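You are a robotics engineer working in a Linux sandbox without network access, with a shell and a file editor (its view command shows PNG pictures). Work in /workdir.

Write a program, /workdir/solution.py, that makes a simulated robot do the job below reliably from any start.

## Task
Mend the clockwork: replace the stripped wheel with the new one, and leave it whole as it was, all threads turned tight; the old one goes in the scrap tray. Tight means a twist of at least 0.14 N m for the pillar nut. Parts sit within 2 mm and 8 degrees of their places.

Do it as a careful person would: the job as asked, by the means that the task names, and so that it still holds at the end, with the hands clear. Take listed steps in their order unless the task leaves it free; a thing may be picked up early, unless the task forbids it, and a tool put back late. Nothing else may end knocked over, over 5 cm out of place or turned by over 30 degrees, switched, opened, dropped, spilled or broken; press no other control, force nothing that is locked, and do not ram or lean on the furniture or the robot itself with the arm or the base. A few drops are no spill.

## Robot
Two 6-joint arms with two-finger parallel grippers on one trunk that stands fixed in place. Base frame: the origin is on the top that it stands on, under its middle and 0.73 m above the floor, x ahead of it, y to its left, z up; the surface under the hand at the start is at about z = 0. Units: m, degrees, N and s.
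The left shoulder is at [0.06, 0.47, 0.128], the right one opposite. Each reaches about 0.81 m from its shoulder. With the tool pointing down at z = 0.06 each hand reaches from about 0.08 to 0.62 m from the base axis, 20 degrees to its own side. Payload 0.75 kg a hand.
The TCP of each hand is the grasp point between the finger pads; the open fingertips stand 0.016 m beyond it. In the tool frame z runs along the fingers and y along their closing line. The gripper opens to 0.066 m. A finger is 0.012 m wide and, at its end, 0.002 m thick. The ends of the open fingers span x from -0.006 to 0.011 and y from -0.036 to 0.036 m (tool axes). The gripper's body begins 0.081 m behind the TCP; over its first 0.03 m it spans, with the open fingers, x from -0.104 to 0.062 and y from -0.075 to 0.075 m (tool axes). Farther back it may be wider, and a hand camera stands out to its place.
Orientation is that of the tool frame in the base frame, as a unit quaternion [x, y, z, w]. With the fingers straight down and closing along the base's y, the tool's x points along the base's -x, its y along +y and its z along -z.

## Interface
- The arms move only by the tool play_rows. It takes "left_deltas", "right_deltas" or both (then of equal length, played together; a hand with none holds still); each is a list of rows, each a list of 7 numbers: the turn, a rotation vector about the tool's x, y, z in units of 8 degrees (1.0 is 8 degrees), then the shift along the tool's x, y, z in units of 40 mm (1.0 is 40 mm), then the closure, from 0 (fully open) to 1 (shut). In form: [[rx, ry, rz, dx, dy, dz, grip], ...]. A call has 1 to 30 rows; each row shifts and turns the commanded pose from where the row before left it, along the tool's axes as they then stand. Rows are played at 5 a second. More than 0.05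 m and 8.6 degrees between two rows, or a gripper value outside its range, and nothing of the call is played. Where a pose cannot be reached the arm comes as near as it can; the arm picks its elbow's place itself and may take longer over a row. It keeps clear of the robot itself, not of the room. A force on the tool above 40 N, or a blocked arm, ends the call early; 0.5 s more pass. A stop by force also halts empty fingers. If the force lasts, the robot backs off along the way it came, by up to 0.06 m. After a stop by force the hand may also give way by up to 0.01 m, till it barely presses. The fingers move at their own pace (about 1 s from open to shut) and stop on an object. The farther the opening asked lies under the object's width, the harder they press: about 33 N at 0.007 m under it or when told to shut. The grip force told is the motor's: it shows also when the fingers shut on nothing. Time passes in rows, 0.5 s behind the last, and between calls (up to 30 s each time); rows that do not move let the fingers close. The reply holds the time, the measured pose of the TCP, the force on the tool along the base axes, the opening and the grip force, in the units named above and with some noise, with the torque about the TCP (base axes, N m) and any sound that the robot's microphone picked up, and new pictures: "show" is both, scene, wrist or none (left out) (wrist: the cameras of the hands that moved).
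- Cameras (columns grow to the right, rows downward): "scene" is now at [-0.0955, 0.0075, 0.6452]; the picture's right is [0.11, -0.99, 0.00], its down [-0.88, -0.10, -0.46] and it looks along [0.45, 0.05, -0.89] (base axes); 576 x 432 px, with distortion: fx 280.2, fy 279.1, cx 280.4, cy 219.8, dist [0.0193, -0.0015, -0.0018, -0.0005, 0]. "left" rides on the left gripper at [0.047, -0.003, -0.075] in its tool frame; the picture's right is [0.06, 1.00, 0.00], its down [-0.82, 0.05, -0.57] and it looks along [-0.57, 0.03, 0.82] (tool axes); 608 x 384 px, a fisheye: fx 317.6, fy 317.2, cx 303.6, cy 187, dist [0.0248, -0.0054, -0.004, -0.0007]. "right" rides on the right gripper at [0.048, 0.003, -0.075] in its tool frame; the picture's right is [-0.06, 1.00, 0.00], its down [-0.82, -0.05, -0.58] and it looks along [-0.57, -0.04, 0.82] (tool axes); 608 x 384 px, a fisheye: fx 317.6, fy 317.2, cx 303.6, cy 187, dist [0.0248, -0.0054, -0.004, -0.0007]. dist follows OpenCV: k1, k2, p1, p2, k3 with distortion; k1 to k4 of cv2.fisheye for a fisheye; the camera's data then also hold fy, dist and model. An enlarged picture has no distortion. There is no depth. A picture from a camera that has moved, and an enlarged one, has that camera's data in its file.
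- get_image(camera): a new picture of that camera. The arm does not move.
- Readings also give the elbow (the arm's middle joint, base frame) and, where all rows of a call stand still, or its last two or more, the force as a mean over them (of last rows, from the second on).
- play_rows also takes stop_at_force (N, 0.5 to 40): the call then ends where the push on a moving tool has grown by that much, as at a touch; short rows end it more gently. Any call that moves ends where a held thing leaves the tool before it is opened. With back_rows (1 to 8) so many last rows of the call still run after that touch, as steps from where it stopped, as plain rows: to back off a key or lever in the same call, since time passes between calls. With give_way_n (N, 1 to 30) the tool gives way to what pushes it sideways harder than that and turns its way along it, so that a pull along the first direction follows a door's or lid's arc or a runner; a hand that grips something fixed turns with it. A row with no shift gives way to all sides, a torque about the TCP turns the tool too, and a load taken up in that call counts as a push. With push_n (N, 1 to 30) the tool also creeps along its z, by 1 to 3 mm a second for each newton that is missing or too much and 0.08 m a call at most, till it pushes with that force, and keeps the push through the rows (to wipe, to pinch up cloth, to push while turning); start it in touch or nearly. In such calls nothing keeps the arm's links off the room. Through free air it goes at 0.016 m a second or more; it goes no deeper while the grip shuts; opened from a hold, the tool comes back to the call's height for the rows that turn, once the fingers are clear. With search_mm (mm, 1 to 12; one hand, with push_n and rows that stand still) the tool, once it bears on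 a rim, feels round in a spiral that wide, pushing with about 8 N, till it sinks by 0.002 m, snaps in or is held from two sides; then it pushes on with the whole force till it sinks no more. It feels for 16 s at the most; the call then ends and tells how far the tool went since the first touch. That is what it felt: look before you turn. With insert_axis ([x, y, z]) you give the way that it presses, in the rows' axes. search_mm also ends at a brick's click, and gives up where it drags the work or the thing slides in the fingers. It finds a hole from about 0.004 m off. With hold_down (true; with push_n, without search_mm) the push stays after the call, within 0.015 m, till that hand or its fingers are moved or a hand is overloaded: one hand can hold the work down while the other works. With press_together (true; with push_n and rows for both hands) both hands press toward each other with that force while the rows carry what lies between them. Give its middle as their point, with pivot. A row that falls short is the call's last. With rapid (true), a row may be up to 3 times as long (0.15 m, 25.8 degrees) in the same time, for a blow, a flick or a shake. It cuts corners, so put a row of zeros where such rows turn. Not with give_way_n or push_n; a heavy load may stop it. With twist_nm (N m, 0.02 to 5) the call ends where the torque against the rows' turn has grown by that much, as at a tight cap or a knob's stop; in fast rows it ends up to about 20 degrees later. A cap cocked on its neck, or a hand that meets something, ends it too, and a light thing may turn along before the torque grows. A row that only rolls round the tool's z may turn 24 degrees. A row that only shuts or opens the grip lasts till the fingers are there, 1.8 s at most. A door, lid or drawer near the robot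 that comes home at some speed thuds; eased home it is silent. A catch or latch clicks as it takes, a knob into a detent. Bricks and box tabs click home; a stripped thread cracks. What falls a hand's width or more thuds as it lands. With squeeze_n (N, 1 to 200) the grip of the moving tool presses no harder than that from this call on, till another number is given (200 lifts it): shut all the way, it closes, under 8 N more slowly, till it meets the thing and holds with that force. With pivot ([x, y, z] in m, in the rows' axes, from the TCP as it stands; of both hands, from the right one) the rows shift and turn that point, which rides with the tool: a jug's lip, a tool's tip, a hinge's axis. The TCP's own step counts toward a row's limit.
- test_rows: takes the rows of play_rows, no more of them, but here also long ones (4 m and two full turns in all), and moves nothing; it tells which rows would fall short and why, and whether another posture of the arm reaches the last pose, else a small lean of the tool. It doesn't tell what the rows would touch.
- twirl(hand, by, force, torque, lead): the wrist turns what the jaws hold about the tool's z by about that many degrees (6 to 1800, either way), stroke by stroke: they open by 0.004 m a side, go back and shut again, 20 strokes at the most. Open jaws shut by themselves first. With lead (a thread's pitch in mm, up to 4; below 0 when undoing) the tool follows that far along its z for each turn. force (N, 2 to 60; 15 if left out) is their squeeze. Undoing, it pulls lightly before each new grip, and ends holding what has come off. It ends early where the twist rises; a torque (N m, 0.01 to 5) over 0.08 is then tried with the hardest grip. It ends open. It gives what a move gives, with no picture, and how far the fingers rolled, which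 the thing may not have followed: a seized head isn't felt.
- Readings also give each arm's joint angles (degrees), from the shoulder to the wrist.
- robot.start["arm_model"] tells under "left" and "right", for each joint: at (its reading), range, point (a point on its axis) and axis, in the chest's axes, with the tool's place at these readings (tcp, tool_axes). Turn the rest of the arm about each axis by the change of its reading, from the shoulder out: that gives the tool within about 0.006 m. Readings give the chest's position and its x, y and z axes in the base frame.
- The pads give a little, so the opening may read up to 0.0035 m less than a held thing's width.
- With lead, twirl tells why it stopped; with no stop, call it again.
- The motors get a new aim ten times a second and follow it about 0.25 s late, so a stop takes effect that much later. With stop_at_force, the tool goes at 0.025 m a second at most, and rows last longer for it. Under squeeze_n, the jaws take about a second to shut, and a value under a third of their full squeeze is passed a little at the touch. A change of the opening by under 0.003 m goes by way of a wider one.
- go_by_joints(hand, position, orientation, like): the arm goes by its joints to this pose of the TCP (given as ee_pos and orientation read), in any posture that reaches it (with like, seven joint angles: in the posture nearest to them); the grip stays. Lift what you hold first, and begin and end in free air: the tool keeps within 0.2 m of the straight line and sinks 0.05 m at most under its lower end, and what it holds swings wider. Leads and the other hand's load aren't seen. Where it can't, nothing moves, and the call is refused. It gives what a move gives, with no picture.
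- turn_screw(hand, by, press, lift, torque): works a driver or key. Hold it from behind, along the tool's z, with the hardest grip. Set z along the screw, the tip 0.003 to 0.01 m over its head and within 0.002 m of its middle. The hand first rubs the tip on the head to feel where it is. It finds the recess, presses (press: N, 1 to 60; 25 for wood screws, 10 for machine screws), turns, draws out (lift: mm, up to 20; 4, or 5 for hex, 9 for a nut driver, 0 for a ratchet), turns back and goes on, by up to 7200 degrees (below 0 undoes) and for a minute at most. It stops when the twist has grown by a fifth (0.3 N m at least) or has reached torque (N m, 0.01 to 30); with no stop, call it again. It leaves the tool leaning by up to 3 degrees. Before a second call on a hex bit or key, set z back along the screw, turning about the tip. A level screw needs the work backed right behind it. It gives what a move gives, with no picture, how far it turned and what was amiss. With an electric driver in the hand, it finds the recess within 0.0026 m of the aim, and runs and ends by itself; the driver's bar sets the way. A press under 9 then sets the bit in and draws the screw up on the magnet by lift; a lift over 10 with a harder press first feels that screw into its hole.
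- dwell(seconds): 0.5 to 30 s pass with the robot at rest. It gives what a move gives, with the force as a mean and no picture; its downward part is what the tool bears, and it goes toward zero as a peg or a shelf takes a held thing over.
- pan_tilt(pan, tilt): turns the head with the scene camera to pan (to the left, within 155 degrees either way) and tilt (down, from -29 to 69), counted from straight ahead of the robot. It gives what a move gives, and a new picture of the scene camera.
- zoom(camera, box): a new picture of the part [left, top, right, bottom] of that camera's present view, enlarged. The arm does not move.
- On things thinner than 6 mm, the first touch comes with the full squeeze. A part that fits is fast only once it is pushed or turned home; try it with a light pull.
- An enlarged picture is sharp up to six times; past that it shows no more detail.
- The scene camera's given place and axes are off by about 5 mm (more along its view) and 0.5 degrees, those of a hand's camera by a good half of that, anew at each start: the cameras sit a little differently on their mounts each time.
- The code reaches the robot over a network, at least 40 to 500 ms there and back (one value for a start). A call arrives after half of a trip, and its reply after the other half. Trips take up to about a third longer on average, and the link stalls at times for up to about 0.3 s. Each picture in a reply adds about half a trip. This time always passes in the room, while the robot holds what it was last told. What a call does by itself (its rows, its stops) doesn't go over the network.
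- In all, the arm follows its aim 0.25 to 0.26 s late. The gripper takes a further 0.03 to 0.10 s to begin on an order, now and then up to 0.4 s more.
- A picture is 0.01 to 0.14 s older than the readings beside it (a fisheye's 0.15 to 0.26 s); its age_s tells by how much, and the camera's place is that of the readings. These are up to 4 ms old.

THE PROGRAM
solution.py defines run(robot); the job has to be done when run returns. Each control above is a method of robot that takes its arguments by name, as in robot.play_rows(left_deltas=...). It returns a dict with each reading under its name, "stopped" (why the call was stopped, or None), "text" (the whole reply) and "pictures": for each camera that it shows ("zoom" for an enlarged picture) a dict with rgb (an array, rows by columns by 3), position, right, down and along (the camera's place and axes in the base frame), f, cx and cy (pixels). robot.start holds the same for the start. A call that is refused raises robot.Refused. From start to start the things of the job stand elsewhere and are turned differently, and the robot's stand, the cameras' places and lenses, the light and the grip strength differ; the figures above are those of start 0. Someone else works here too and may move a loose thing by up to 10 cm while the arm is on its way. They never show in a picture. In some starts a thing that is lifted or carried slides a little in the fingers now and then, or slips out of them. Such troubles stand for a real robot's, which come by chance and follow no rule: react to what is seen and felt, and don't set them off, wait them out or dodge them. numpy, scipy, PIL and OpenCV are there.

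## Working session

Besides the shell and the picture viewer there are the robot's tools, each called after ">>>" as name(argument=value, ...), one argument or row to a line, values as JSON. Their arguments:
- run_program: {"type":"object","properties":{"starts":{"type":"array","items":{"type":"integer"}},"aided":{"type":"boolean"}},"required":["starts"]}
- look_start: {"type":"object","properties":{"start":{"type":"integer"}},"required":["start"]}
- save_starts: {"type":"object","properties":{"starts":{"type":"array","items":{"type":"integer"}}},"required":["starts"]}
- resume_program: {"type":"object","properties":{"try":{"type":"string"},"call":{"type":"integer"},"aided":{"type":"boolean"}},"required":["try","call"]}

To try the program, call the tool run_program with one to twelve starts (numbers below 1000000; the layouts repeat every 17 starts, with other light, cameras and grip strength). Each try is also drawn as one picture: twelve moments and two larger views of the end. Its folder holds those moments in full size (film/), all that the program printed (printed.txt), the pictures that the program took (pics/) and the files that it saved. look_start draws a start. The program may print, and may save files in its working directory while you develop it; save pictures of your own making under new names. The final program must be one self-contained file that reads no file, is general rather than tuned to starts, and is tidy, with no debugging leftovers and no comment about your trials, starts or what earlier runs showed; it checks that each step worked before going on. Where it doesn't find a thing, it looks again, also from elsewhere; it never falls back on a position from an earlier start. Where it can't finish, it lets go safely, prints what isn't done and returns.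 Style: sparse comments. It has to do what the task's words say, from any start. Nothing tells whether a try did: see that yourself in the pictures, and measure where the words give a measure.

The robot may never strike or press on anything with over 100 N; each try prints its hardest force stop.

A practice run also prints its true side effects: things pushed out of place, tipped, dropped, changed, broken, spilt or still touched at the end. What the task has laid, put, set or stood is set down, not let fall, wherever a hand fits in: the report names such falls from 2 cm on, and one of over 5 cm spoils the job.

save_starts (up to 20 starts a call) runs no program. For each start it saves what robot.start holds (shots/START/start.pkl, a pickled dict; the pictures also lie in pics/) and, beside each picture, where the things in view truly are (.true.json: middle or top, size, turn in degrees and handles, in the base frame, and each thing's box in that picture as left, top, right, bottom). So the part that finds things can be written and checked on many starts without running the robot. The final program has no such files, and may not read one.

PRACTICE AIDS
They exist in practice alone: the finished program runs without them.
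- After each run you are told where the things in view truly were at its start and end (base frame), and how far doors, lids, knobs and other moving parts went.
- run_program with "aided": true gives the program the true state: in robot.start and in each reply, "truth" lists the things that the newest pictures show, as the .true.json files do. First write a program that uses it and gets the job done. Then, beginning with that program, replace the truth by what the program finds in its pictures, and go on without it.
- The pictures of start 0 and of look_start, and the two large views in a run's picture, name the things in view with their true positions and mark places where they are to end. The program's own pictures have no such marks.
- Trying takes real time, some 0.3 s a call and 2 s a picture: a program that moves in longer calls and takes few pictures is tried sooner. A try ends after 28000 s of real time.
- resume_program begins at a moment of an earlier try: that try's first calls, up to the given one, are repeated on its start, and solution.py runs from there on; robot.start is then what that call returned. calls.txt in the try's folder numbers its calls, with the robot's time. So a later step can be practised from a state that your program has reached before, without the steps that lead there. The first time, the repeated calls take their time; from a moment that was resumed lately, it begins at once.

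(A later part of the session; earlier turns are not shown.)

View /workdir/pics/a.png

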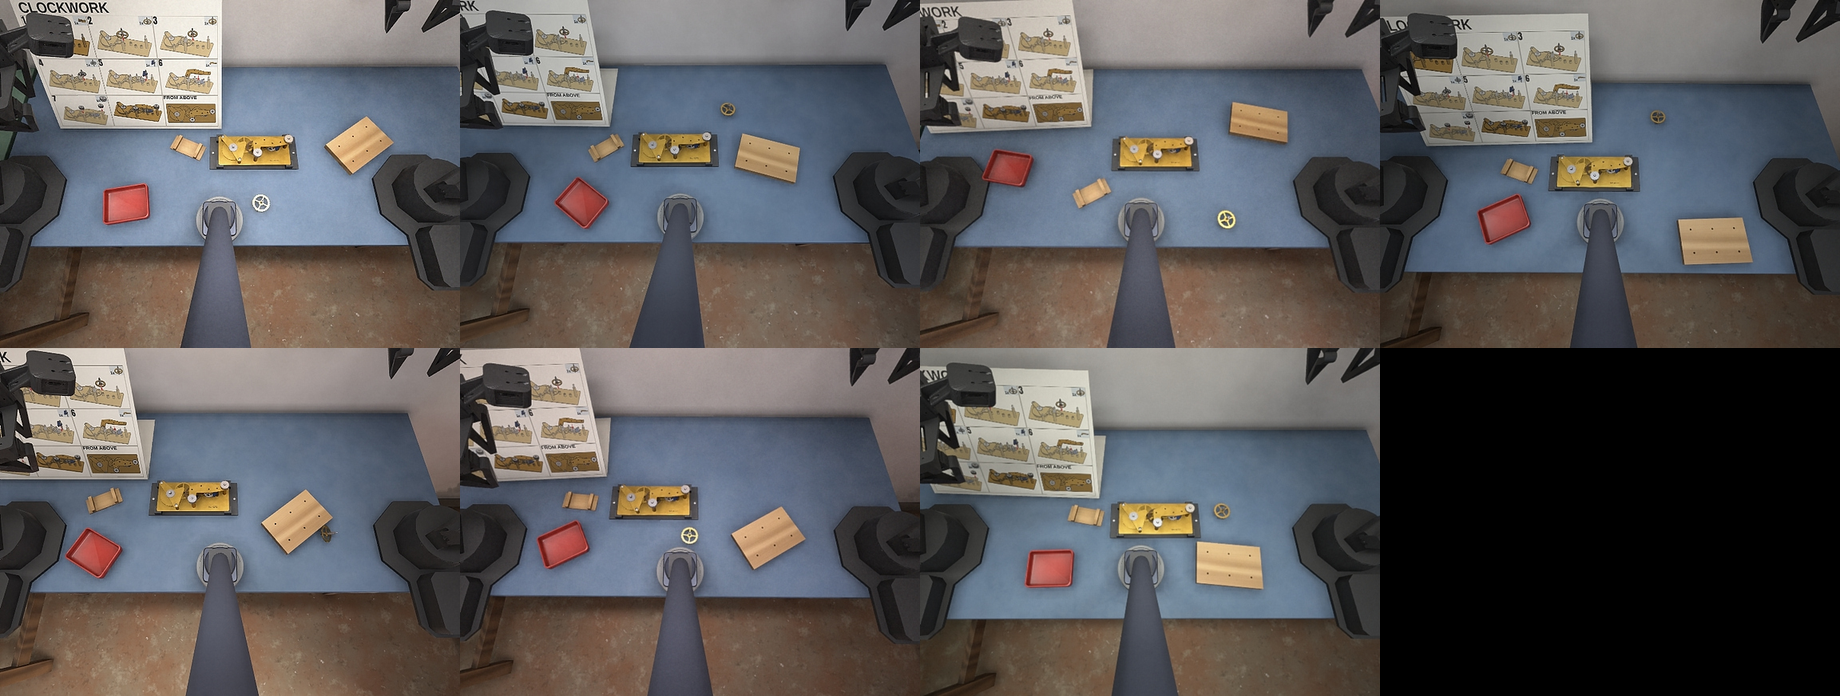

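```bash
cd /workdir && ls && wc -l src/* dev/* && cat src/a_core.py
```

```text
dev
pics
runs
shots
solution.py
src
start0
     377 src/a_core.py
      55 src/b_model.py
     239 src/c_arm.py
      43 dev/ba.py
      42 dev/base0.py
      32 dev/e1.py
      26 dev/e2.py
      26 dev/e3.py
      20 dev/e4.py
      35 dev/e5.py
      55 dev/e6.py
      41 dev/e7.py
      18 dev/e8.py
      60 dev/harness.py
       7 dev/lay.py
       2 dev/mk.sh
      17 dev/rd.py
      13 dev/rec.py
      15 dev/sheet.py
      10 dev/show.py
      17 dev/t1.py
      12 dev/t10.py
       7 dev/t11.py
      14 dev/t2.py
      45 dev/t3.py
      22 dev/t4.py
       4 dev/t5.py
      26 dev/t6.py
       7 dev/t7.py
      19 dev/t8.py
      12 dev/t9.py
       8 dev/tm.py
  143323 dev/v6.pkl
   90281 dev/v7.pkl
      11 dev/views.py
      34 dev/vis.py
  234975 total
"""Mend the clockwork: swap the stripped wheel for the new one.

Lengths are in mm and angles in degrees. Poses are 4 x 4 matrices.
"""
import cv2
import numpy as np
from scipy.spatial.transform import Rotation


# ---------------------------------------------------------------- geometry

X, Y, Z = np.eye(3)


def shift(x=0.0, y=0.0, z=0.0):
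    T = np.eye(4)
    T[:3, 3] = x, y, z
    return T


def turn(axis, degrees=1.0):
    T = np.eye(4)
    T[:3, :3] = Rotation.from_rotvec(np.asarray(axis, float) * degrees, degrees=True).as_matrix()
    return T


def inv(T):
    return np.linalg.inv(T)


def carry(T, points):
    return np.asarray(points, float) @ T[:3, :3].T + T[:3, 3]


def unit(v):
    return v / np.maximum(np.linalg.norm(v, axis=-1, keepdims=True), 1e-9)


def norm(v):
    return float(np.linalg.norm(v))


def wrap(degrees, period=360.0):
    return (degrees + period / 2) % period - period / 2


def heading(v):
    return float(np.degrees(np.arctan2(v[1], v[0])))


def tilt_of(T):
    return float(np.degrees(np.arccos(np.clip(T[2, 2], -1, 1))))


def swing(a, b):
    """The shortest turn that takes direction a to direction b."""
    axis = np.cross(a, b)
    return turn(unit(axis), np.degrees(np.arctan2(norm(axis), np.dot(a, b))))


def moved(T, step):
    """T shifted by step[:3] and turned by step[3:] about its own origin, in outer axes."""
    out = turn(step[3:]) @ T
    out[:3, 3] = T[:3, 3] + step[:3]
    return out


def step_between(A, B):
    spin = Rotation.from_matrix(B[:3, :3] @ A[:3, :3].T).as_rotvec(degrees=True)
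    return np.r_[B[:3, 3] - A[:3, 3], spin]


def ring(radius, count, at=(0, 0)):
    a = np.arange(count) * 2 * np.pi / count
    return np.c_[np.cos(a), np.sin(a)] * radius + at


def box(half_x, half_y, at=(0, 0)):
    return np.array([(-1, -1), (1, -1), (1, 1), (-1, 1)]) * (half_x, half_y) + at


def inside(outline, points):
    a, b = outline, np.roll(outline, -1, 0)
    x, y = points[:, :1], points[:, 1:2]
    cut = a[:, 0] + (y - a[:, 1]) * (b[:, 0] - a[:, 0]) / (b[:, 1] - a[:, 1] + 1e-12)
    return (((a[:, 1] > y) != (b[:, 1] > y)) & (x < cut)).sum(1) % 2 == 1


def lifted(points, z):
    return np.c_[points, np.full(len(points), z)]


# ---------------------------------------------------------------- shapes and their edges

# How a shape differs from what lies beside it in a picture.
ANY, WARM, COOL, DARK, LIGHT = range(5)


def edge_rows(points, along, outward, look):
    n = len(points)
    return np.c_[points, np.broadcast_to(along, (n, 3)), np.broadcast_to(outward, (n, 3)),
                 np.broadcast_to(look, (n,))]


class Slab:
    """An outline between two heights. Counter-clockwise is a solid, clockwise a hole in one."""

    def __init__(self, outline, low, high, look=ANY, pace=1.0, hides=True, foot=True):
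        self.outline = np.asarray(outline, float)
        self.low, self.high, self.look = low, high, look
        self.solid, self.foot = hides and high > low, foot and high > low
        side = np.roll(self.outline, -1, 0) - self.outline
        length = np.linalg.norm(side, axis=1)
        end = np.cumsum(length)
        way = np.arange(pace / 2, end[-1], pace) if pace else np.zeros(0)
        k = np.searchsorted(end, way)
        self.along = unit(side)[k]
        self.points = self.outline[k] + self.along * (way - end[k] + length[k])[:, None]
        self.outward = self.along[:, ::-1] * (1, -1)

    def edges(self, eye):
        wall = ((eye[:2] - self.points) * self.outward).sum(1) > 0
        wall &= self.high > self.low
        near, far = (self.high, self.low) if eye[2] > self.low else (self.low, self.high)
        along, outward = lifted(self.along, 0), lifted(self.outward, 0)
        rim = edge_rows(lifted(self.points, near), along, outward, np.where(wall, ANY, self.look))
        foot = edge_rows(lifted(self.points, far), along, outward, self.look)
        return np.r_[rim, foot[wall & self.foot]]

    def crossing(self, points, eye):
        """Where the sight lines from the points enter and leave this shape's heights."""
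        rise = eye[2] - points[:, 2] + 1e-9
        t = np.sort(np.c_[self.low - points[:, 2], self.high - points[:, 2]] / rise[:, None])
        start = 0.3 / np.linalg.norm(eye - points, axis=1)
        t0, t1 = np.maximum(t[:, 0], start), np.minimum(t[:, 1], 1)
        ray = eye[:2] - points[:, :2]
        return t1 > t0, points[:, :2] + ray * t0[:, None], points[:, :2] + ray * t1[:, None]

    def hides(self, points, eye):
        hit, a, b = self.crossing(points, eye)
        a, b = a[hit], b[hit]
        hit[hit] = inside(self.outline, (a + b) / 2) | inside(self.outline, b)
        return hit

    def corners(self):
        return lifted(self.outline, self.low), lifted(self.outline, self.high)


class Rod(Slab):
    """An upright cylinder, or a cone if the top has another radius."""

    def __init__(self, radius, low, high, look=ANY, pace=1.0, at=(0, 0), top=None, rim=True, foot=False):
        self.at, self.radius = np.asarray(at, float), radius
        self.top = radius if top is None else top
        super().__init__(ring(self.top, 48, at), low, high, look, pace if rim else 0, foot=foot)
        self.share = np.arange(pace / 2, high - low, pace) / (high - low) if pace else np.zeros(0)

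    def edges(self, eye):
        rows = [super().edges(eye)]
        to_eye = eye[:2] - self.at
        slope = (self.top - self.radius) / (self.high - self.low)
        cos = (self.radius + slope * (eye[2] - self.low)) / max(norm(to_eye), 1e-6)
        if abs(cos) < 0.9:
            for sign in (1, -1):
                a = np.radians(heading(to_eye)) + sign * np.arccos(cos)
                out = np.array([np.cos(a), np.sin(a), 0])
                low = np.r_[self.at, self.low] + out * self.radius
                span = np.r_[self.at, self.high] + out * self.top - low
                rows.append(edge_rows(low + self.share[:, None] * span, unit(span), out, self.look))
        return np.concatenate(rows)

    def hides(self, points, eye):
        hit, a, b = self.crossing(points, eye)
        t = np.clip(((self.at - a) * (b - a)).sum(1) / (((b - a) ** 2).sum(1) + 1e-9), 0, 1)
        miss = np.linalg.norm(a + (b - a) * t[:, None] - self.at, axis=1)
        return hit & (miss < min(self.radius, self.top) - 0.02)

    def corners(self):
        return (lifted(ring(self.radius, 16, self.at), self.low),
                lifted(ring(self.top, 16, self.at), self.high))


class Placed:
    """A shape at a pose of its own among other shapes."""

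    def __init__(self, shape, T):
        self.shape, self.pose, self.back, self.solid = shape, T, inv(T), shape.solid

    def edges(self, eye):
        rows, R = self.shape.edges(carry(self.back, eye)), self.pose[:3, :3]
        return np.c_[carry(self.pose, rows[:, :3]), rows[:, 3:6] @ R.T, rows[:, 6:9] @ R.T, rows[:, 9]]

    def hides(self, points, eye):
        return self.shape.hides(carry(self.back, points), carry(self.back, eye))


def placed(shapes, T):
    return [Placed(shape, T) for shape in shapes]


def bore(radius, z, at=(0, 0), look=DARK, pace=0.7):
    return Slab(ring(radius, 32, at), z, z, look, pace)


def visible_edges(shapes, eye):
    """Rows of point, direction, outward side, look and shape number, for what the eye can see."""
    rows = np.concatenate([np.c_[e, np.full(len(e), k)] for k, e in enumerate(s.edges(eye) for s in shapes)])
    for shape in shapes:
        if shape.solid:
            rows = rows[~shape.hides(rows[:, :3] + 0.02 * rows[:, 6:9], eye)]
    return rows


# ---------------------------------------------------------------- fitting shapes to pictures

def tones(rgb):
    """Lightness and warmth (yellow against blue) on a log scale."""
    log = np.log(rgb + 14.0)
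    return log.mean(-1), (log[..., 0] + log[..., 1]) / 2 - log[..., 2]


def edge_strength(look, light, warm):
    """0 to 1 for steps in lightness and warmth, from inside a shape to outside."""
    either = np.sqrt(light ** 2 + warm ** 2)
    step = np.select([look == WARM, look == COOL, look == DARK, look == LIGHT],
                     [-warm, warm, light, -light], either * 0.8)
    step = np.maximum(step, 0.3 * either) ** 2
    return step / (step + 0.16 ** 2)


class Picture:
    """An enlarged picture. Poses given to its methods are in the camera's axes."""

    def __init__(self, shot):
        self.rgb = cv2.GaussianBlur(shot["rgb"].astype(np.float32), (0, 0), 0.7)
        self.f, self.centre = shot["f"], np.array([shot["cx"], shot["cy"]])
        self.size = np.array(self.rgb.shape[1::-1])
        self.read = shift(*np.array(shot["position"]) * 1000)
        self.read[:3, :3] = Rotation.from_matrix(np.c_[shot["right"], shot["down"], shot["along"]]).as_matrix()
        self.covered = np.zeros(self.rgb.shape[:2], np.uint8)

    def project(self, points):
        return points[..., :2] / np.maximum(points[..., 2:], 5.0) * self.f + self.centre

    def rays(self, pixels):
        return lifted((np.reshape(pixels, (-1, 2)) - self.centre) / self.f, 1.0)

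    def on_plane(self, pixels, camera, z):
        rays = self.rays(pixels) @ camera[:3, :3].T
        return camera[:3, 3] + rays * ((z - camera[2, 3]) / rays[:, 2:])

    def colours(self, pixels):
        pixels = pixels.astype(np.float32)
        return cv2.remap(self.rgb, pixels[..., 0], pixels[..., 1], cv2.INTER_LINEAR,
                         borderMode=cv2.BORDER_REPLICATE)

    def cover(self, points, margin=4):
        hull = cv2.convexHull(np.clip(self.project(points), -5000, 5000).round().astype(np.int32))
        cv2.fillConvexPoly(self.covered, hull, 1)
        cv2.polylines(self.covered, [hull], True, 1, 2 * margin)

    def cover_shapes(self, shapes, T):
        for shape in shapes:
            if isinstance(shape, Rod):
                self.cover(carry(T, np.concatenate(shape.corners())))
            elif shape.solid:
                for face in shape.corners():
                    face = [self.project(carry(T, face)).round().astype(np.int32)]
                    cv2.fillPoly(self.covered, face, 1)
                    cv2.polylines(self.covered, face, True, 1, 8)

    def shows(self, points):
        pixels = self.project(points)
        ok = (points[:, 2] > 20) & (pixels > 2).all(1) & (pixels < self.size - 3).all(1)
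        u, v = pixels[ok].round().astype(int).T
        ok[ok] = self.covered[v, u] == 0
        return ok

    def outline(self, shapes, T):
        """The visible edge rows, their pixels and their outward normals in the picture."""
        rows = visible_edges(shapes, inv(T)[:3, 3])
        rows = rows[self.shows(carry(T, rows[:, :3]))]
        pixels = self.project(carry(T, rows[:, :3]))
        along = self.project(carry(T, rows[:, :3] + 0.05 * rows[:, 3:6])) - pixels
        out = self.project(carry(T, rows[:, :3] + 0.05 * rows[:, 6:9])) - pixels
        normal = unit(along)[:, ::-1] * (1, -1)
        return rows, pixels, normal * np.where((normal * out).sum(1) < 0, -1, 1)[:, None]

    def steps_near(self, pixels, normal, look, reach):
        """Offsets along the normals of the colour steps within reach, and their strengths."""
        way = np.arange(-reach - 3, reach + 4.0)
        line = pixels[:, None] + way[None, :, None] * normal[:, None]
        side = (normal[:, ::-1] * (1, -1))[:, None]
        rgb = sum(self.colours(line + k * side) for k in (-1.3, 0, 1.3)) / 3
        slope = np.linalg.norm(rgb[:, 3:-1] - rgb[:, 1:-3], axis=2)
        a, b, c = slope[:, :-2], slope[:, 1:-1], slope[:, 2:]
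        offset = way[3:-3] + np.clip((c - a) / (2 * (2 * b - a - c) + 1e-6), -0.5, 0.5)
        light, warm = (t[:, 5:-1] - t[:, 1:-5] for t in tones(rgb))
        strength = edge_strength(look[:, None], light, warm) * ((b >= a) & (b > c) & (b > 3.0))
        best = np.argsort(-strength, axis=1)[:, :5]
        return np.take_along_axis(offset, best, 1), np.take_along_axis(strength, best, 1)

    def search(self, shapes, poses, reach, keep=3, blur=2.0):
        """The best few of the poses, each slid across the picture by up to reach pixels."""
        light, warm = (cv2.GaussianBlur(t, (0, 0), blur) for t in tones(self.rgb))
        slopes = np.dstack([*np.gradient(light)[::-1], *np.gradient(warm)[::-1]]) * 2 * blur
        slopes[self.covered > 0] = 0
        pad = int(reach) + 2
        slopes = np.pad(slopes, ((pad, pad), (pad, pad), (0, 0)))
        pace = max(2, int(1.5 * blur))
        way = np.arange(-(int(reach) // pace), int(reach) // pace + 1) * pace
        du, dv = (g.ravel() for g in np.meshgrid(way, way))
        found = []
        for T in poses:
            rows, pixels, normal = self.outline(shapes, T)
            if len(rows) < 10:
                continue
            pick = np.linspace(0, len(rows) - 1, min(len(rows), 220)).astype(int)
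            u, v = (pixels[pick].round().astype(int) + pad).T
            g = slopes[v[:, None] + dv, u[:, None] + du]
            nx, ny = normal[pick, :1].astype(np.float32), normal[pick, 1:].astype(np.float32)
            light, warm = g[..., 0] * nx + g[..., 1] * ny, g[..., 2] * nx + g[..., 3] * ny
            square_on = (light ** 2 + warm ** 2) / ((g ** 2).sum(2) + 1e-6)
            score = (edge_strength(rows[pick, 9:10], light, warm) * square_on ** 3).mean(0)
            for _ in range(keep):
                k = int(score.argmax())
                middle = pixels.mean(0)
                a, b = self.rays([middle, middle + (du[k], dv[k])])
                depth = carry(T, rows[:, :3])[:, 2].mean()
                found.append((score[k], shift(*(b - a) * depth) @ T))
                score[np.hypot(du - du[k], dv - dv[k]) < 3 * pace] = 0
        return [T for _, T in sorted(found, key=lambda f: -f[0])[:keep]]

    def fit(self, shapes, T, spread, reach=8, expected=None, axes=None):
        """Refine pose T. spread is how far it may lie from the expected pose, along and about axes."""
        expected = T if expected is None else expected
        axes = expected[:3, :3] if axes is None else axes
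        spread = np.repeat(spread, 6 // len(spread))
        belief = np.kron(np.eye(2), axes.T) / spread[:, None]
        belief = belief.T @ belief
        fit = Fit(T)
        while True:
            rows, pixels, normal = self.outline(shapes, T)
            if len(rows) < 10:
                return fit
            offset, strength = self.steps_near(pixels, normal, rows[:, 9], int(np.ceil(reach)) + 1)
            width = max(reach / 2, 0.8)
            for _ in range(5):
                points = carry(T, rows[:, :3])
                miss = offset - ((self.project(points) - pixels) * normal).sum(1)[:, None]
                match = strength * np.exp(-0.5 * (miss / width) ** 2)
                share = match ** 2 / ((match ** 2).sum(1, keepdims=True) + 0.03)
                pull = np.c_[normal, -(normal * points[:, :2]).sum(1) / points[:, 2]] * self.f / points[:, 2:]
                J = np.c_[pull, np.radians(np.cross(points - T[:3, 3], pull))] / (2 * width)
                H = J.T @ (J * share.sum(1)[:, None]) + belief
                push = J.T @ (share * miss).sum(1) / (2 * width) + belief @ step_between(T, expected)
                T = moved(T, np.linalg.solve(H, push))
            if width <= 0.8:
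                match = (strength * np.exp(-0.5 * (miss / 1.2) ** 2)).max(1)
                return Fit(T, match, rows[:, 10].astype(int), inv(H))
            reach /= 2

    def find(self, shapes, poses, spread, reach, keep=3, blur=2.0):
        starts = self.search(shapes, poses, reach, keep, blur)
        fits = [self.fit(shapes, T, spread, 4 * blur) for T in starts]
        return max(fits, key=lambda f: f.score, default=Fit(poses[0]))


class Fit:
    def __init__(self, pose, match=(), shape=(), covariance=None):
        self.pose, self.match, self.shape = pose, np.asarray(match), np.asarray(shape)
        self.covariance = np.eye(6) * 1e4 if covariance is None else covariance
        self.score = float(self.match.sum() / (len(self.match) + 15))

    def score_of(self, numbers):
        match = self.match[np.isin(self.shape, numbers)]
        return float(match.sum() / (len(match) + 3))
```

```bash
cd /workdir && cat src/b_model.py src/c_arm.py dev/harness.py dev/mk.sh
```

```text
# ---------------------------------------------------------------- the clockwork's parts

# The frame's origin is on the table under the middle of its plate, with y toward the barrel.
PLATE_TOP, BUSH_TOP, BRIDGE_LOW, BRIDGE_TOP, THREAD_TOP, STUD_TOP = 19.2, 28.0, 55.4, 58.4, 63.3, 69.2
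PILLARS = [(-26.15, -1.8), (8.0, -76.15)]
BUSHES = [(0.0, 0.2), (9.45, -20.9), (0.7, -39.0), (2.95, -58.0)]
BARREL_BRIDGE = [(-37.3, 42.1), (-36.8, 33.3), (10.0, 19.9), (14.7, 24.5), (7.9, 46.4), (32.6, 73.1),
                 (24.3, 82.2), (-13.8, 56.2)]
FRAME = [Slab(box(38, 87), 16, 19, WARM, 2.0),
         Slab(box(43.9, 108.8), 0, 5.2, DARK, 4.0),
         Slab(BARREL_BRIDGE, 37.7, 40.7, ANY, 2.5),
         Rod(9.95, 40.7, 43.1, COOL, 2.0, (-3.1, 52.3)),
         *[bore(3.55, 41.75, at, COOL, 1.2) for at in [(-32.15, 37.35), (27.15, 76.3)]],
         *[bore(3.5, 5.8, (0, y), LIGHT, 1.2) for y in (-101.2, 101.2)],
         *[Slab(box(9, 10, (x, y)), 5, 18.9, pace=0) for x in (-35, 35) for y in (-83, 83)],
         *[shape for at in PILLARS for shape in (Rod(4.5, 19, BRIDGE_LOW, ANY, 1.5, at, foot=True),
                                                 Rod(2.5, BRIDGE_LOW, 67, ANY, 1.0, at, rim=False),
                                                 Rod(2.5, 67, STUD_TOP, ANY, 0.6, at, top=1.6))]]

NUT_HEIGHT = 8.8
NUT = [Rod(10.1, 0, NUT_HEIGHT, ANY, 1.0), bore(2.9, NUT_HEIGHT)]

BRIDGE_OUTLINE = [(7.0, 6.25), (-33.0, 6.4), (-33.0, -9.6), (-8.2, -9.8), (-8.0, -42.1), (-0.8, -83.7),
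                  (15.3, -83.8), (12.1, -59.9), (17.05, -20.7)]
BRIDGE = [Slab(BRIDGE_OUTLINE, 0, 3, ANY, 1.5), *[bore(1.97, 3, at, ANY) for at in BUSHES],
          *[bore(2.9, 3, at, ANY) for at in PILLARS]]


def arbor(low):
    """What stands above a wheel. An arbor's origin is at the tip of its lower pivot."""
    return [Rod(2.5, low, 35.8, ANY, 1.0), Rod(1.5, 35.8, 39.4, ANY, 0.7, rim=False),
            Rod(1.5, 39.4, 41.3, ANY, 0.5, top=0.35)]


def wheel(top, inner, outer, spokes):
    windows = []
    for spoke in np.radians(np.arange(spokes) * 360 / spokes - 90):
        arcs = []
        for radius, way in ((inner, -1), (5.0, 1)):
            half = np.arcsin(1.2 / radius)
            angles = spoke + np.linspace(half, 2 * np.pi / spokes - half, 12)[::way]
            arcs.append(np.c_[np.cos(angles), np.sin(angles)] * radius)
        windows.append(Slab(np.concatenate(arcs), top, top, ANY, 1.0))
    return [*windows, Rod(outer, top - 2, top, pace=0), Rod(4, top, top + 2, ANY, 1.2), *arbor(top + 2)]


THIRD_WHEEL, FOURTH_WHEEL, ESCAPE_WHEEL = wheel(15.3, 15.4, 18.5, 4), wheel(18.3, 12.4, 15.5, 3), wheel(21.3, 9.2, 12.5, 5)
ANCHOR = [Slab([(11.75, 12.55), (-14.0, 10.2), (-15.0, 5.65), (-3.0, -4.1), (2.9, -4.1), (13.7, 7.95)],
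               22.4, 24.4, COOL, 1.0), *arbor(24.4)]

BLOCK_TOP = 18.0
BLOCK_HOLES = [(x, y) for x in (-24, 24) for y in (-48, 0, 48)]
BLOCK = [Slab(box(46, 72), 0, BLOCK_TOP, WARM, 2.0, foot=False), *[bore(2, BLOCK_TOP, at) for at in BLOCK_HOLES]]


# ---------------------------------------------------------------- arms

class Trouble(Exception):
    """A step did not work out."""


FULL_GAP = 66.0
FINGERTIP = 16.0
TIP = FINGERTIP * Z
FRICTION = np.array([0.25, 0.55, 0.3, 0.1, 0.1, 0.3])  # how far each joint trails its aim
HAND_VIEW = [180, 0, 430, 250]
WIDE_VIEW = [120, 0, 490, 370]


def hand_down(x, y, z, yaw=90.0, lean=0.0):
    """Fingers down, the camera looking toward yaw; lean tips the wrist back toward the camera."""
    return shift(x, y, z) @ turn(Z, yaw) @ turn(Y, 180 - lean)


class FingerOutline:
    solid = False

    def __init__(self, gap):
        rows = []
        for side in (1, -1):
            for a, b, outward, count in [((9.0, 0, 15.85), (-1.3, 0, 16), Z, 20),
                                         ((-1.3, 0, 16), (-12.5, 0, -50), -X, 45),
                                         ((9.0, 0.3, 16), (17.4, 10.2, -19), X + Y, 20)]:
                a, b = ((np.array(p) + Y * gap / 2) * (1, side, 1) for p in (a, b))
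                points = a + np.linspace(0.1, 0.9, count)[:, None] * (b - a)
                rows.append(edge_rows(points, unit(b - a), outward * (1, side, 1), DARK))
        self.rows = np.concatenate(rows)

    def edges(self, eye):
        return self.rows


class Arm:
    """One arm. Its read pose is corrected from pictures, and its aim allows for joint friction."""

    JOINTS = (0, 1, 3, 4, 5, 6)

    def __init__(self, robot, side):
        self.robot, self.side = robot, side
        self.links = robot.start["arm_model"][side]
        self.chest = np.array(robot.start["chest position"]) * 1000
        self.shoulder = self.chest + np.array(self.links["point"][1]) * 1000
        self.note(robot.start)
        self.aim = self.read
        self.grip = 0.0
        self.mount = np.eye(4)
        self.sag = np.zeros(6)
        # Offsets of the six joints, then x, y and yaw of the table as the scene camera sees it.
        self.errors = np.zeros(9)
        self.doubt = np.diag([1.5, 0.7, 0.7, 2.5, 2.5, 2.5, 6, 6, 0.6]) ** 2
        self.rest_error = np.zeros(6)
        self.part = None

    def note(self, reply):
        self.reply = reply
        self.read = shift(*np.array(reply[self.side + "_ee_pos"]) * 1000)
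        self.read[:3, :3] = Rotation.from_quat(reply[self.side + "_orientation"]).as_matrix()
        self.gap = reply[self.side + "_finger_gap"] * 1000
        self.angles = np.array(reply[self.side + "_joint angles"])[list(self.JOINTS)]
        self.jacobian = self.jacobian_at(self.angles)
        return reply

    def jacobian_at(self, angles):
        T, axes, points = np.eye(4), [], []
        for joint, angle in zip(self.JOINTS, angles):
            axis, point = unit(np.array(self.links["axis"][joint])), np.array(self.links["point"][joint]) * 1000
            axes.append(T[:3, :3] @ axis)
            points.append(carry(T, point))
            T = T @ shift(*point) @ turn(axis, angle - self.links["at"][joint]) @ shift(*-point)
        tcp = carry(T, np.array(self.links["tcp"]) * 1000)
        return np.c_[np.radians(np.cross(axes, tcp - points)), axes].T

    # Where the hand truly is

    def error_effects(self):
        yaw = np.r_[np.radians(np.cross(Z, self.read[:3, 3])), Z]
        return np.c_[self.jacobian, np.eye(6)[:, :2], yaw]

    @property
    def pose(self):
        return moved(self.read, self.error_effects() @ self.errors + self.rest_error)

    def correct(self, pose, which=(0, 1, 2, 3, 4, 5)):
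        """Take in the given components of a hand pose that was measured from a picture."""
        which = list(which)
        A = self.error_effects()
        seen = step_between(self.read, self.pose)
        seen[which] = step_between(self.read, pose)[which]
        doubt = self.doubt + np.diag([0.03] * 6 + [0] * 3) ** 2
        noise = np.diag(np.repeat([1.0, 0.3], 3)[which]) ** 2
        gain = doubt @ A[which].T @ inv(A[which] @ doubt @ A[which].T + noise)
        self.errors = self.errors + gain @ (seen - A @ self.errors)[which]
        self.doubt = doubt - gain @ A[which] @ doubt
        self.rest_error = seen - A @ self.errors

    def look(self, view=HAND_VIEW):
        picture = Picture(self.robot.zoom(camera=self.side, box=view)["pictures"]["zoom"])
        finger = np.array([(9, 0, 16), (-1.3, 0, 16), (9, 1.5, 16), (-12.5, 0, -50), (19, 13, -25),
                           (0, 40, -50), (19, 35, -40)]) + Y * self.gap / 2
        for side in (1, -1):
            picture.cover(carry(inv(self.mount), finger * (1, side, 1)))
        picture.camera = self.pose @ self.mount
        return picture

    def find_mount(self):
        """Find where the camera sits on the hand from the outline of the open fingers."""
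        picture = Picture(self.robot.zoom(camera=self.side, box=WIDE_VIEW)["pictures"]["zoom"])
        given = inv(picture.read) @ self.read
        fingers = [FingerOutline(self.gap)]
        fit = picture.find(fingers, [shift(z=z) @ given for z in range(-9, 10, 3)], (5, 0.4), 36, keep=5)
        fit = picture.fit(fingers, fit.pose, (5, 0.4), 4, expected=given)
        self.mount = inv(fit.pose)
        return fit.score > 0.55

    # Moving

    def play(self, aims, **options):
        far, wide = (100, 25.5) if options.get("rapid") else (38, 7.8)
        rows = []
        for aim in aims:
            step = step_between(self.aim, aim)
            count = max(1, int(np.ceil(max(norm(step[:3]) / far, norm(step[3:]) / wide))))
            for _ in range(count):
                R = self.aim[:3, :3]
                row = np.r_[R.T @ step[3:] / count / 8, R.T @ step[:3] / count / 40, self.grip]
                rows.append(row.round(7).tolist())
                self.aim = moved(self.aim, step / count)
        for first in range(0, len(rows), 30):
            reply = self.note(self.robot.play_rows(**{self.side + "_deltas": rows[first:first + 30]}, **options))
            if reply["stopped"] or "out of reach" in reply["text"]:
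                self.aim = self.read
                raise Trouble(f"the {self.side} arm was stopped: {reply['stopped'] or 'out of reach'}")

    def open_to(self, gap, **options):
        self.grip = float(np.clip(1 - gap / FULL_GAP, 0, 1))
        self.play([self.aim], **options)

    @property
    def behind(self):
        """How far each joint is behind its aim, apart from its sag."""
        return np.linalg.solve(self.jacobian, step_between(self.read, self.aim)) - self.sag

    def learn_sag(self, way, rate):
        expected = np.where(way != 0, way * FRICTION, np.clip(self.behind, -FRICTION, FRICTION))
        self.sag = self.sag + rate * np.clip(self.behind - expected, -0.8, 0.8)

    def nudge(self, turns, pace=4.0, free=True):
        """A short move. Each joint's aim first takes up its friction, so that all start together."""
        way = np.sign(turns) * (np.abs(turns) > 0.02)
        start, step = moved(self.read, self.jacobian @ (self.sag + way * FRICTION)), self.jacobian @ turns
        count = int(np.ceil(max(norm(step[:3]), 3 * norm(step[3:]), 0.1) / pace))
        self.play([moved(start, step * min(k / count, 1)) for k in range(1, count + 2)])
        if free:
            self.learn_sag(way, 0.3)

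    def plan(self, goal, point, height=0.7, tilt=0.7):
        """Joint turns toward a goal, exact sideways at a point of the tool. The big joints move
        in jerks, so they are left alone while height and tilt are within their allowances."""
        lever = np.eye(6)
        lever[:3, 3:] = np.radians(np.cross(np.eye(3), self.pose[:3, :3] @ point)).T
        weigh = lever / np.array([0.1, 0.1, height, tilt, tilt, 0.3])[:, None]
        J, error = weigh @ self.jacobian, weigh @ step_between(self.pose, goal)
        plans = []
        for big in ([], [0], [1], [2], [0, 1], [0, 2], [1, 2], [0, 1, 2]):
            turns = np.zeros(6)
            turns[big + [3, 4, 5]] = np.linalg.lstsq(J[:, big + [3, 4, 5]], error, rcond=None)[0]
            plans.append((norm(J @ turns - error) ** 2 + len(big), turns))
        return min(plans, key=lambda p: p[0])[1]

    def miss(self, goal, point=TIP):
        return np.r_[carry(goal, point) - carry(self.pose, point), step_between(self.pose, goal)[3:]]

    def settle(self, goal, point=TIP, side=0.8, height=0.8, tilt=0.8, tries=8):
        for attempt in range(tries + 1):
            miss = self.miss(goal, point)
            trace("   settle", miss, self.sag)
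            if (np.abs([norm(miss[:2]), miss[2], norm(miss[3:5]), miss[5]]) < (side, 1.3 * height, 1.7 * tilt, 1.2)).all():
                return True
            if attempt < tries:
                self.nudge(self.plan(goal, point, height, tilt))
        return False

    def aim_for(self, goal):
        return moved(goal, step_between(self.pose, self.read) + self.jacobian @ self.sag)

    def bearing(self, T):
        return heading(T[:3, 3] - self.shoulder)

    def yaw_of(self, T):
        """A hand pose's yaw, counted the way round that the wrist can go."""
        return self.bearing(T) + wrap(heading(T[:3, 1]) - 90 - self.bearing(T))

    def glide(self, *goals, pace=30.0):
        """A long move through free air, along straight lines."""
        aims, last = [], self.aim
        for goal in map(self.aim_for, goals):
            spin = np.r_[0, 0, 0, Z * (self.yaw_of(goal) - self.yaw_of(last))]
            step = step_between(moved(last, spin), goal)
            count = int(np.ceil(1.57 * max(norm(step[:3]) / pace, norm(step[3:] + spin[3:]) / 15))) + 1
            shares = (1 - np.cos(np.linspace(0, np.pi, count + 1)[1:])) / 2
            aims += [moved(moved(last, spin * s), step * s) for s in shares]
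            last = goal
        self.play(aims + [last], rapid=True)
        turns = np.linalg.solve(self.jacobian, step + spin)
        trace("   glide", self.behind + self.sag, np.sign(turns))
        self.learn_sag(np.sign(turns) * (np.abs(turns) > 1.5), 0.6)

    def turns_for(self, shift_by):
        return np.linalg.solve(self.jacobian, np.r_[shift_by, 0, 0, 0])

    def rise(self, height):
        self.nudge(self.turns_for(height * Z), pace=3.0, free=False)

    def sink(self, depth, most):
        """Go down by depth, then on until something bears the hand. Tells whether it does."""
        top = self.pose[2, 3]
        self.nudge(self.turns_for(-depth * Z), pace=1.5, free=False)
        while (short := depth - (top - self.pose[2, 3])) < 3.5:
            trace("   sink", depth, short, self.reply[self.side + "_ft_force"])
            if depth >= most:
                return False
            more = min(5.0 - short, 4.0)
            self.play([shift(z=-more * k / 3) @ self.aim for k in (1, 2, 3, 3)])
            depth += more
        trace("   sunk", depth, short, self.reply[self.side + "_ft_force"])
        return True

    def renew_aim(self, aim):
        """Rows only tell steps; this tells the arm a whole pose."""
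        self.note(self.robot.go_by_joints(hand=self.side, position=(aim[:3, 3] / 1000).tolist(),
                                          orientation=Rotation.from_matrix(aim[:3, :3]).as_quat().tolist()))
        self.aim = aim


import pickle as _pk, time as _tm, glob as _gl, os as _os
np.set_printoptions(precision=2, suppress=True, linewidth=200)
_REC=[None]
def trace(*a):
    with open('trace.txt','a') as f: print('[%d]'%(_REC[0].n if _REC[0] else 0),*[('%.2f'%x if isinstance(x,float) else x) for x in a],file=f)
class Rec:
    def __init__(s,robot,n=0):
        s._r=robot; s.start=robot.start; s.Refused=robot.Refused; s.n=n; s.f=open('log.pkl','wb'); s.note=None; s._put('start',{},robot.start); _REC[0]=s; s.truth=robot.start.get('truth')
    def _put(s,name,k,r):
        r=dict(r); r['pictures']={c:{**p,'rgb':cv2.imencode('.jpg',p['rgb'][...,::-1],[cv2.IMWRITE_JPEG_QUALITY,98,cv2.IMWRITE_JPEG_SAMPLING_FACTOR,cv2.IMWRITE_JPEG_SAMPLING_FACTOR_444])[1]} for c,p in (r.get('pictures') or {}).items()}
        _pk.dump(dict(n=s.n,name=name,args=k,reply=r,note=s.note,wall=_tm.time()),s.f); s.f.flush(); s.note=None
    def __reduce__(s): return (int,())
    def __getattr__(s,name):
        fn=getattr(s._r,name)
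        def call(**k):
            s.n+=1
            try: r=fn(**k)
            except s.Refused as e:
                trace('REFUSED',name,e); raise
            s._put(name,k,r)
            if r.get('truth'): s.truth=r['truth']
            odd=[l for l in r['text'].split('\n') if not l.startswith(('time','left_','right_','chest','head pan','right joints allow','left joints allow')) and 'f, cx and cy' not in l]
            if odd or r['stopped']: trace('  TEXT',name,odd,r['stopped'])
            return r
        return call
def keep(tag,**k):
    with open('keep.pkl','ab') as f: _pk.dump(dict(n=_REC[0].n,tag=tag,**k),f)
def _enc(o,memo):
    if isinstance(o,Rec): return ('@rec',)
    for k,v in globals().items():
        if k.isupper() and v is o and isinstance(o,list): return ('@g',k)
    if isinstance(o,(list,tuple)): return ('@s',type(o).__name__,[_enc(x,memo) for x in o])
    if isinstance(o,dict): return ('@d',[(k,_enc(v,memo)) for k,v in o.items()])
    if type(o).__name__ in globals() and hasattr(o,'__dict__') and not isinstance(o,Rotation):
        if id(o) in memo: return ('@r',memo[id(o)])
        memo[id(o)]=len(memo); return ('@o',type(o).__name__,memo[id(o)],_enc(o.__dict__,memo))
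    return ('@v',o)
def _dec(e,memo):
    t=e[0]
    if t=='@rec': return _REC[0]
    if t=='@g': return globals()[e[1]]
    if t=='@s': return (list if e[1]=='list' else tuple)(_dec(x,memo) for x in e[2])
    if t=='@d': return {k:_dec(v,memo) for k,v in e[1]}
    if t=='@r': return memo[e[1]]
    if t=='@o':
        o=object.__new__(globals()[e[1]]); memo[e[2]]=o; o.__dict__.update(_dec(e[3],memo)); return o
    return e[1]
def checkpoint(tag,state):
    _pk.dump(_enc(state,{}),open('cp_%d.pkl'%_REC[0].n,'wb')); trace('CHECKPOINT',tag)
def restore(robot,run,n):
    rec=Rec(robot,n)
    return rec,_dec(_pk.load(open(_gl.glob('/workdir/runs/%03d_*/cp_%d.pkl'%(run,n))[0],'rb')),{})
def true_pose(name,k=0):
    t=[t for t in _REC[0].truth if t['name']==name and 'centre' in t][k]
    return shift(*np.array(t['centre'][:2])*1000)@turn(Z,t['yaw']+90)
def tr(*names):
    for t in _REC[0].truth or []:
        if any(n in t['name'] for n in names) and 'centre' in t: trace('   TRUE',t['name'],np.array(t['centre'])*1e3,np.array(t['foot_top_z'])*1e3,t['yaw'],t['tilt'])
#!/bin/bash
cd /workdir; cat src/[a-y]_*.py dev/harness.py dev/$1.py > solution.py; python3 -c "import ast;ast.parse(open('solution.py').read())"; date
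```

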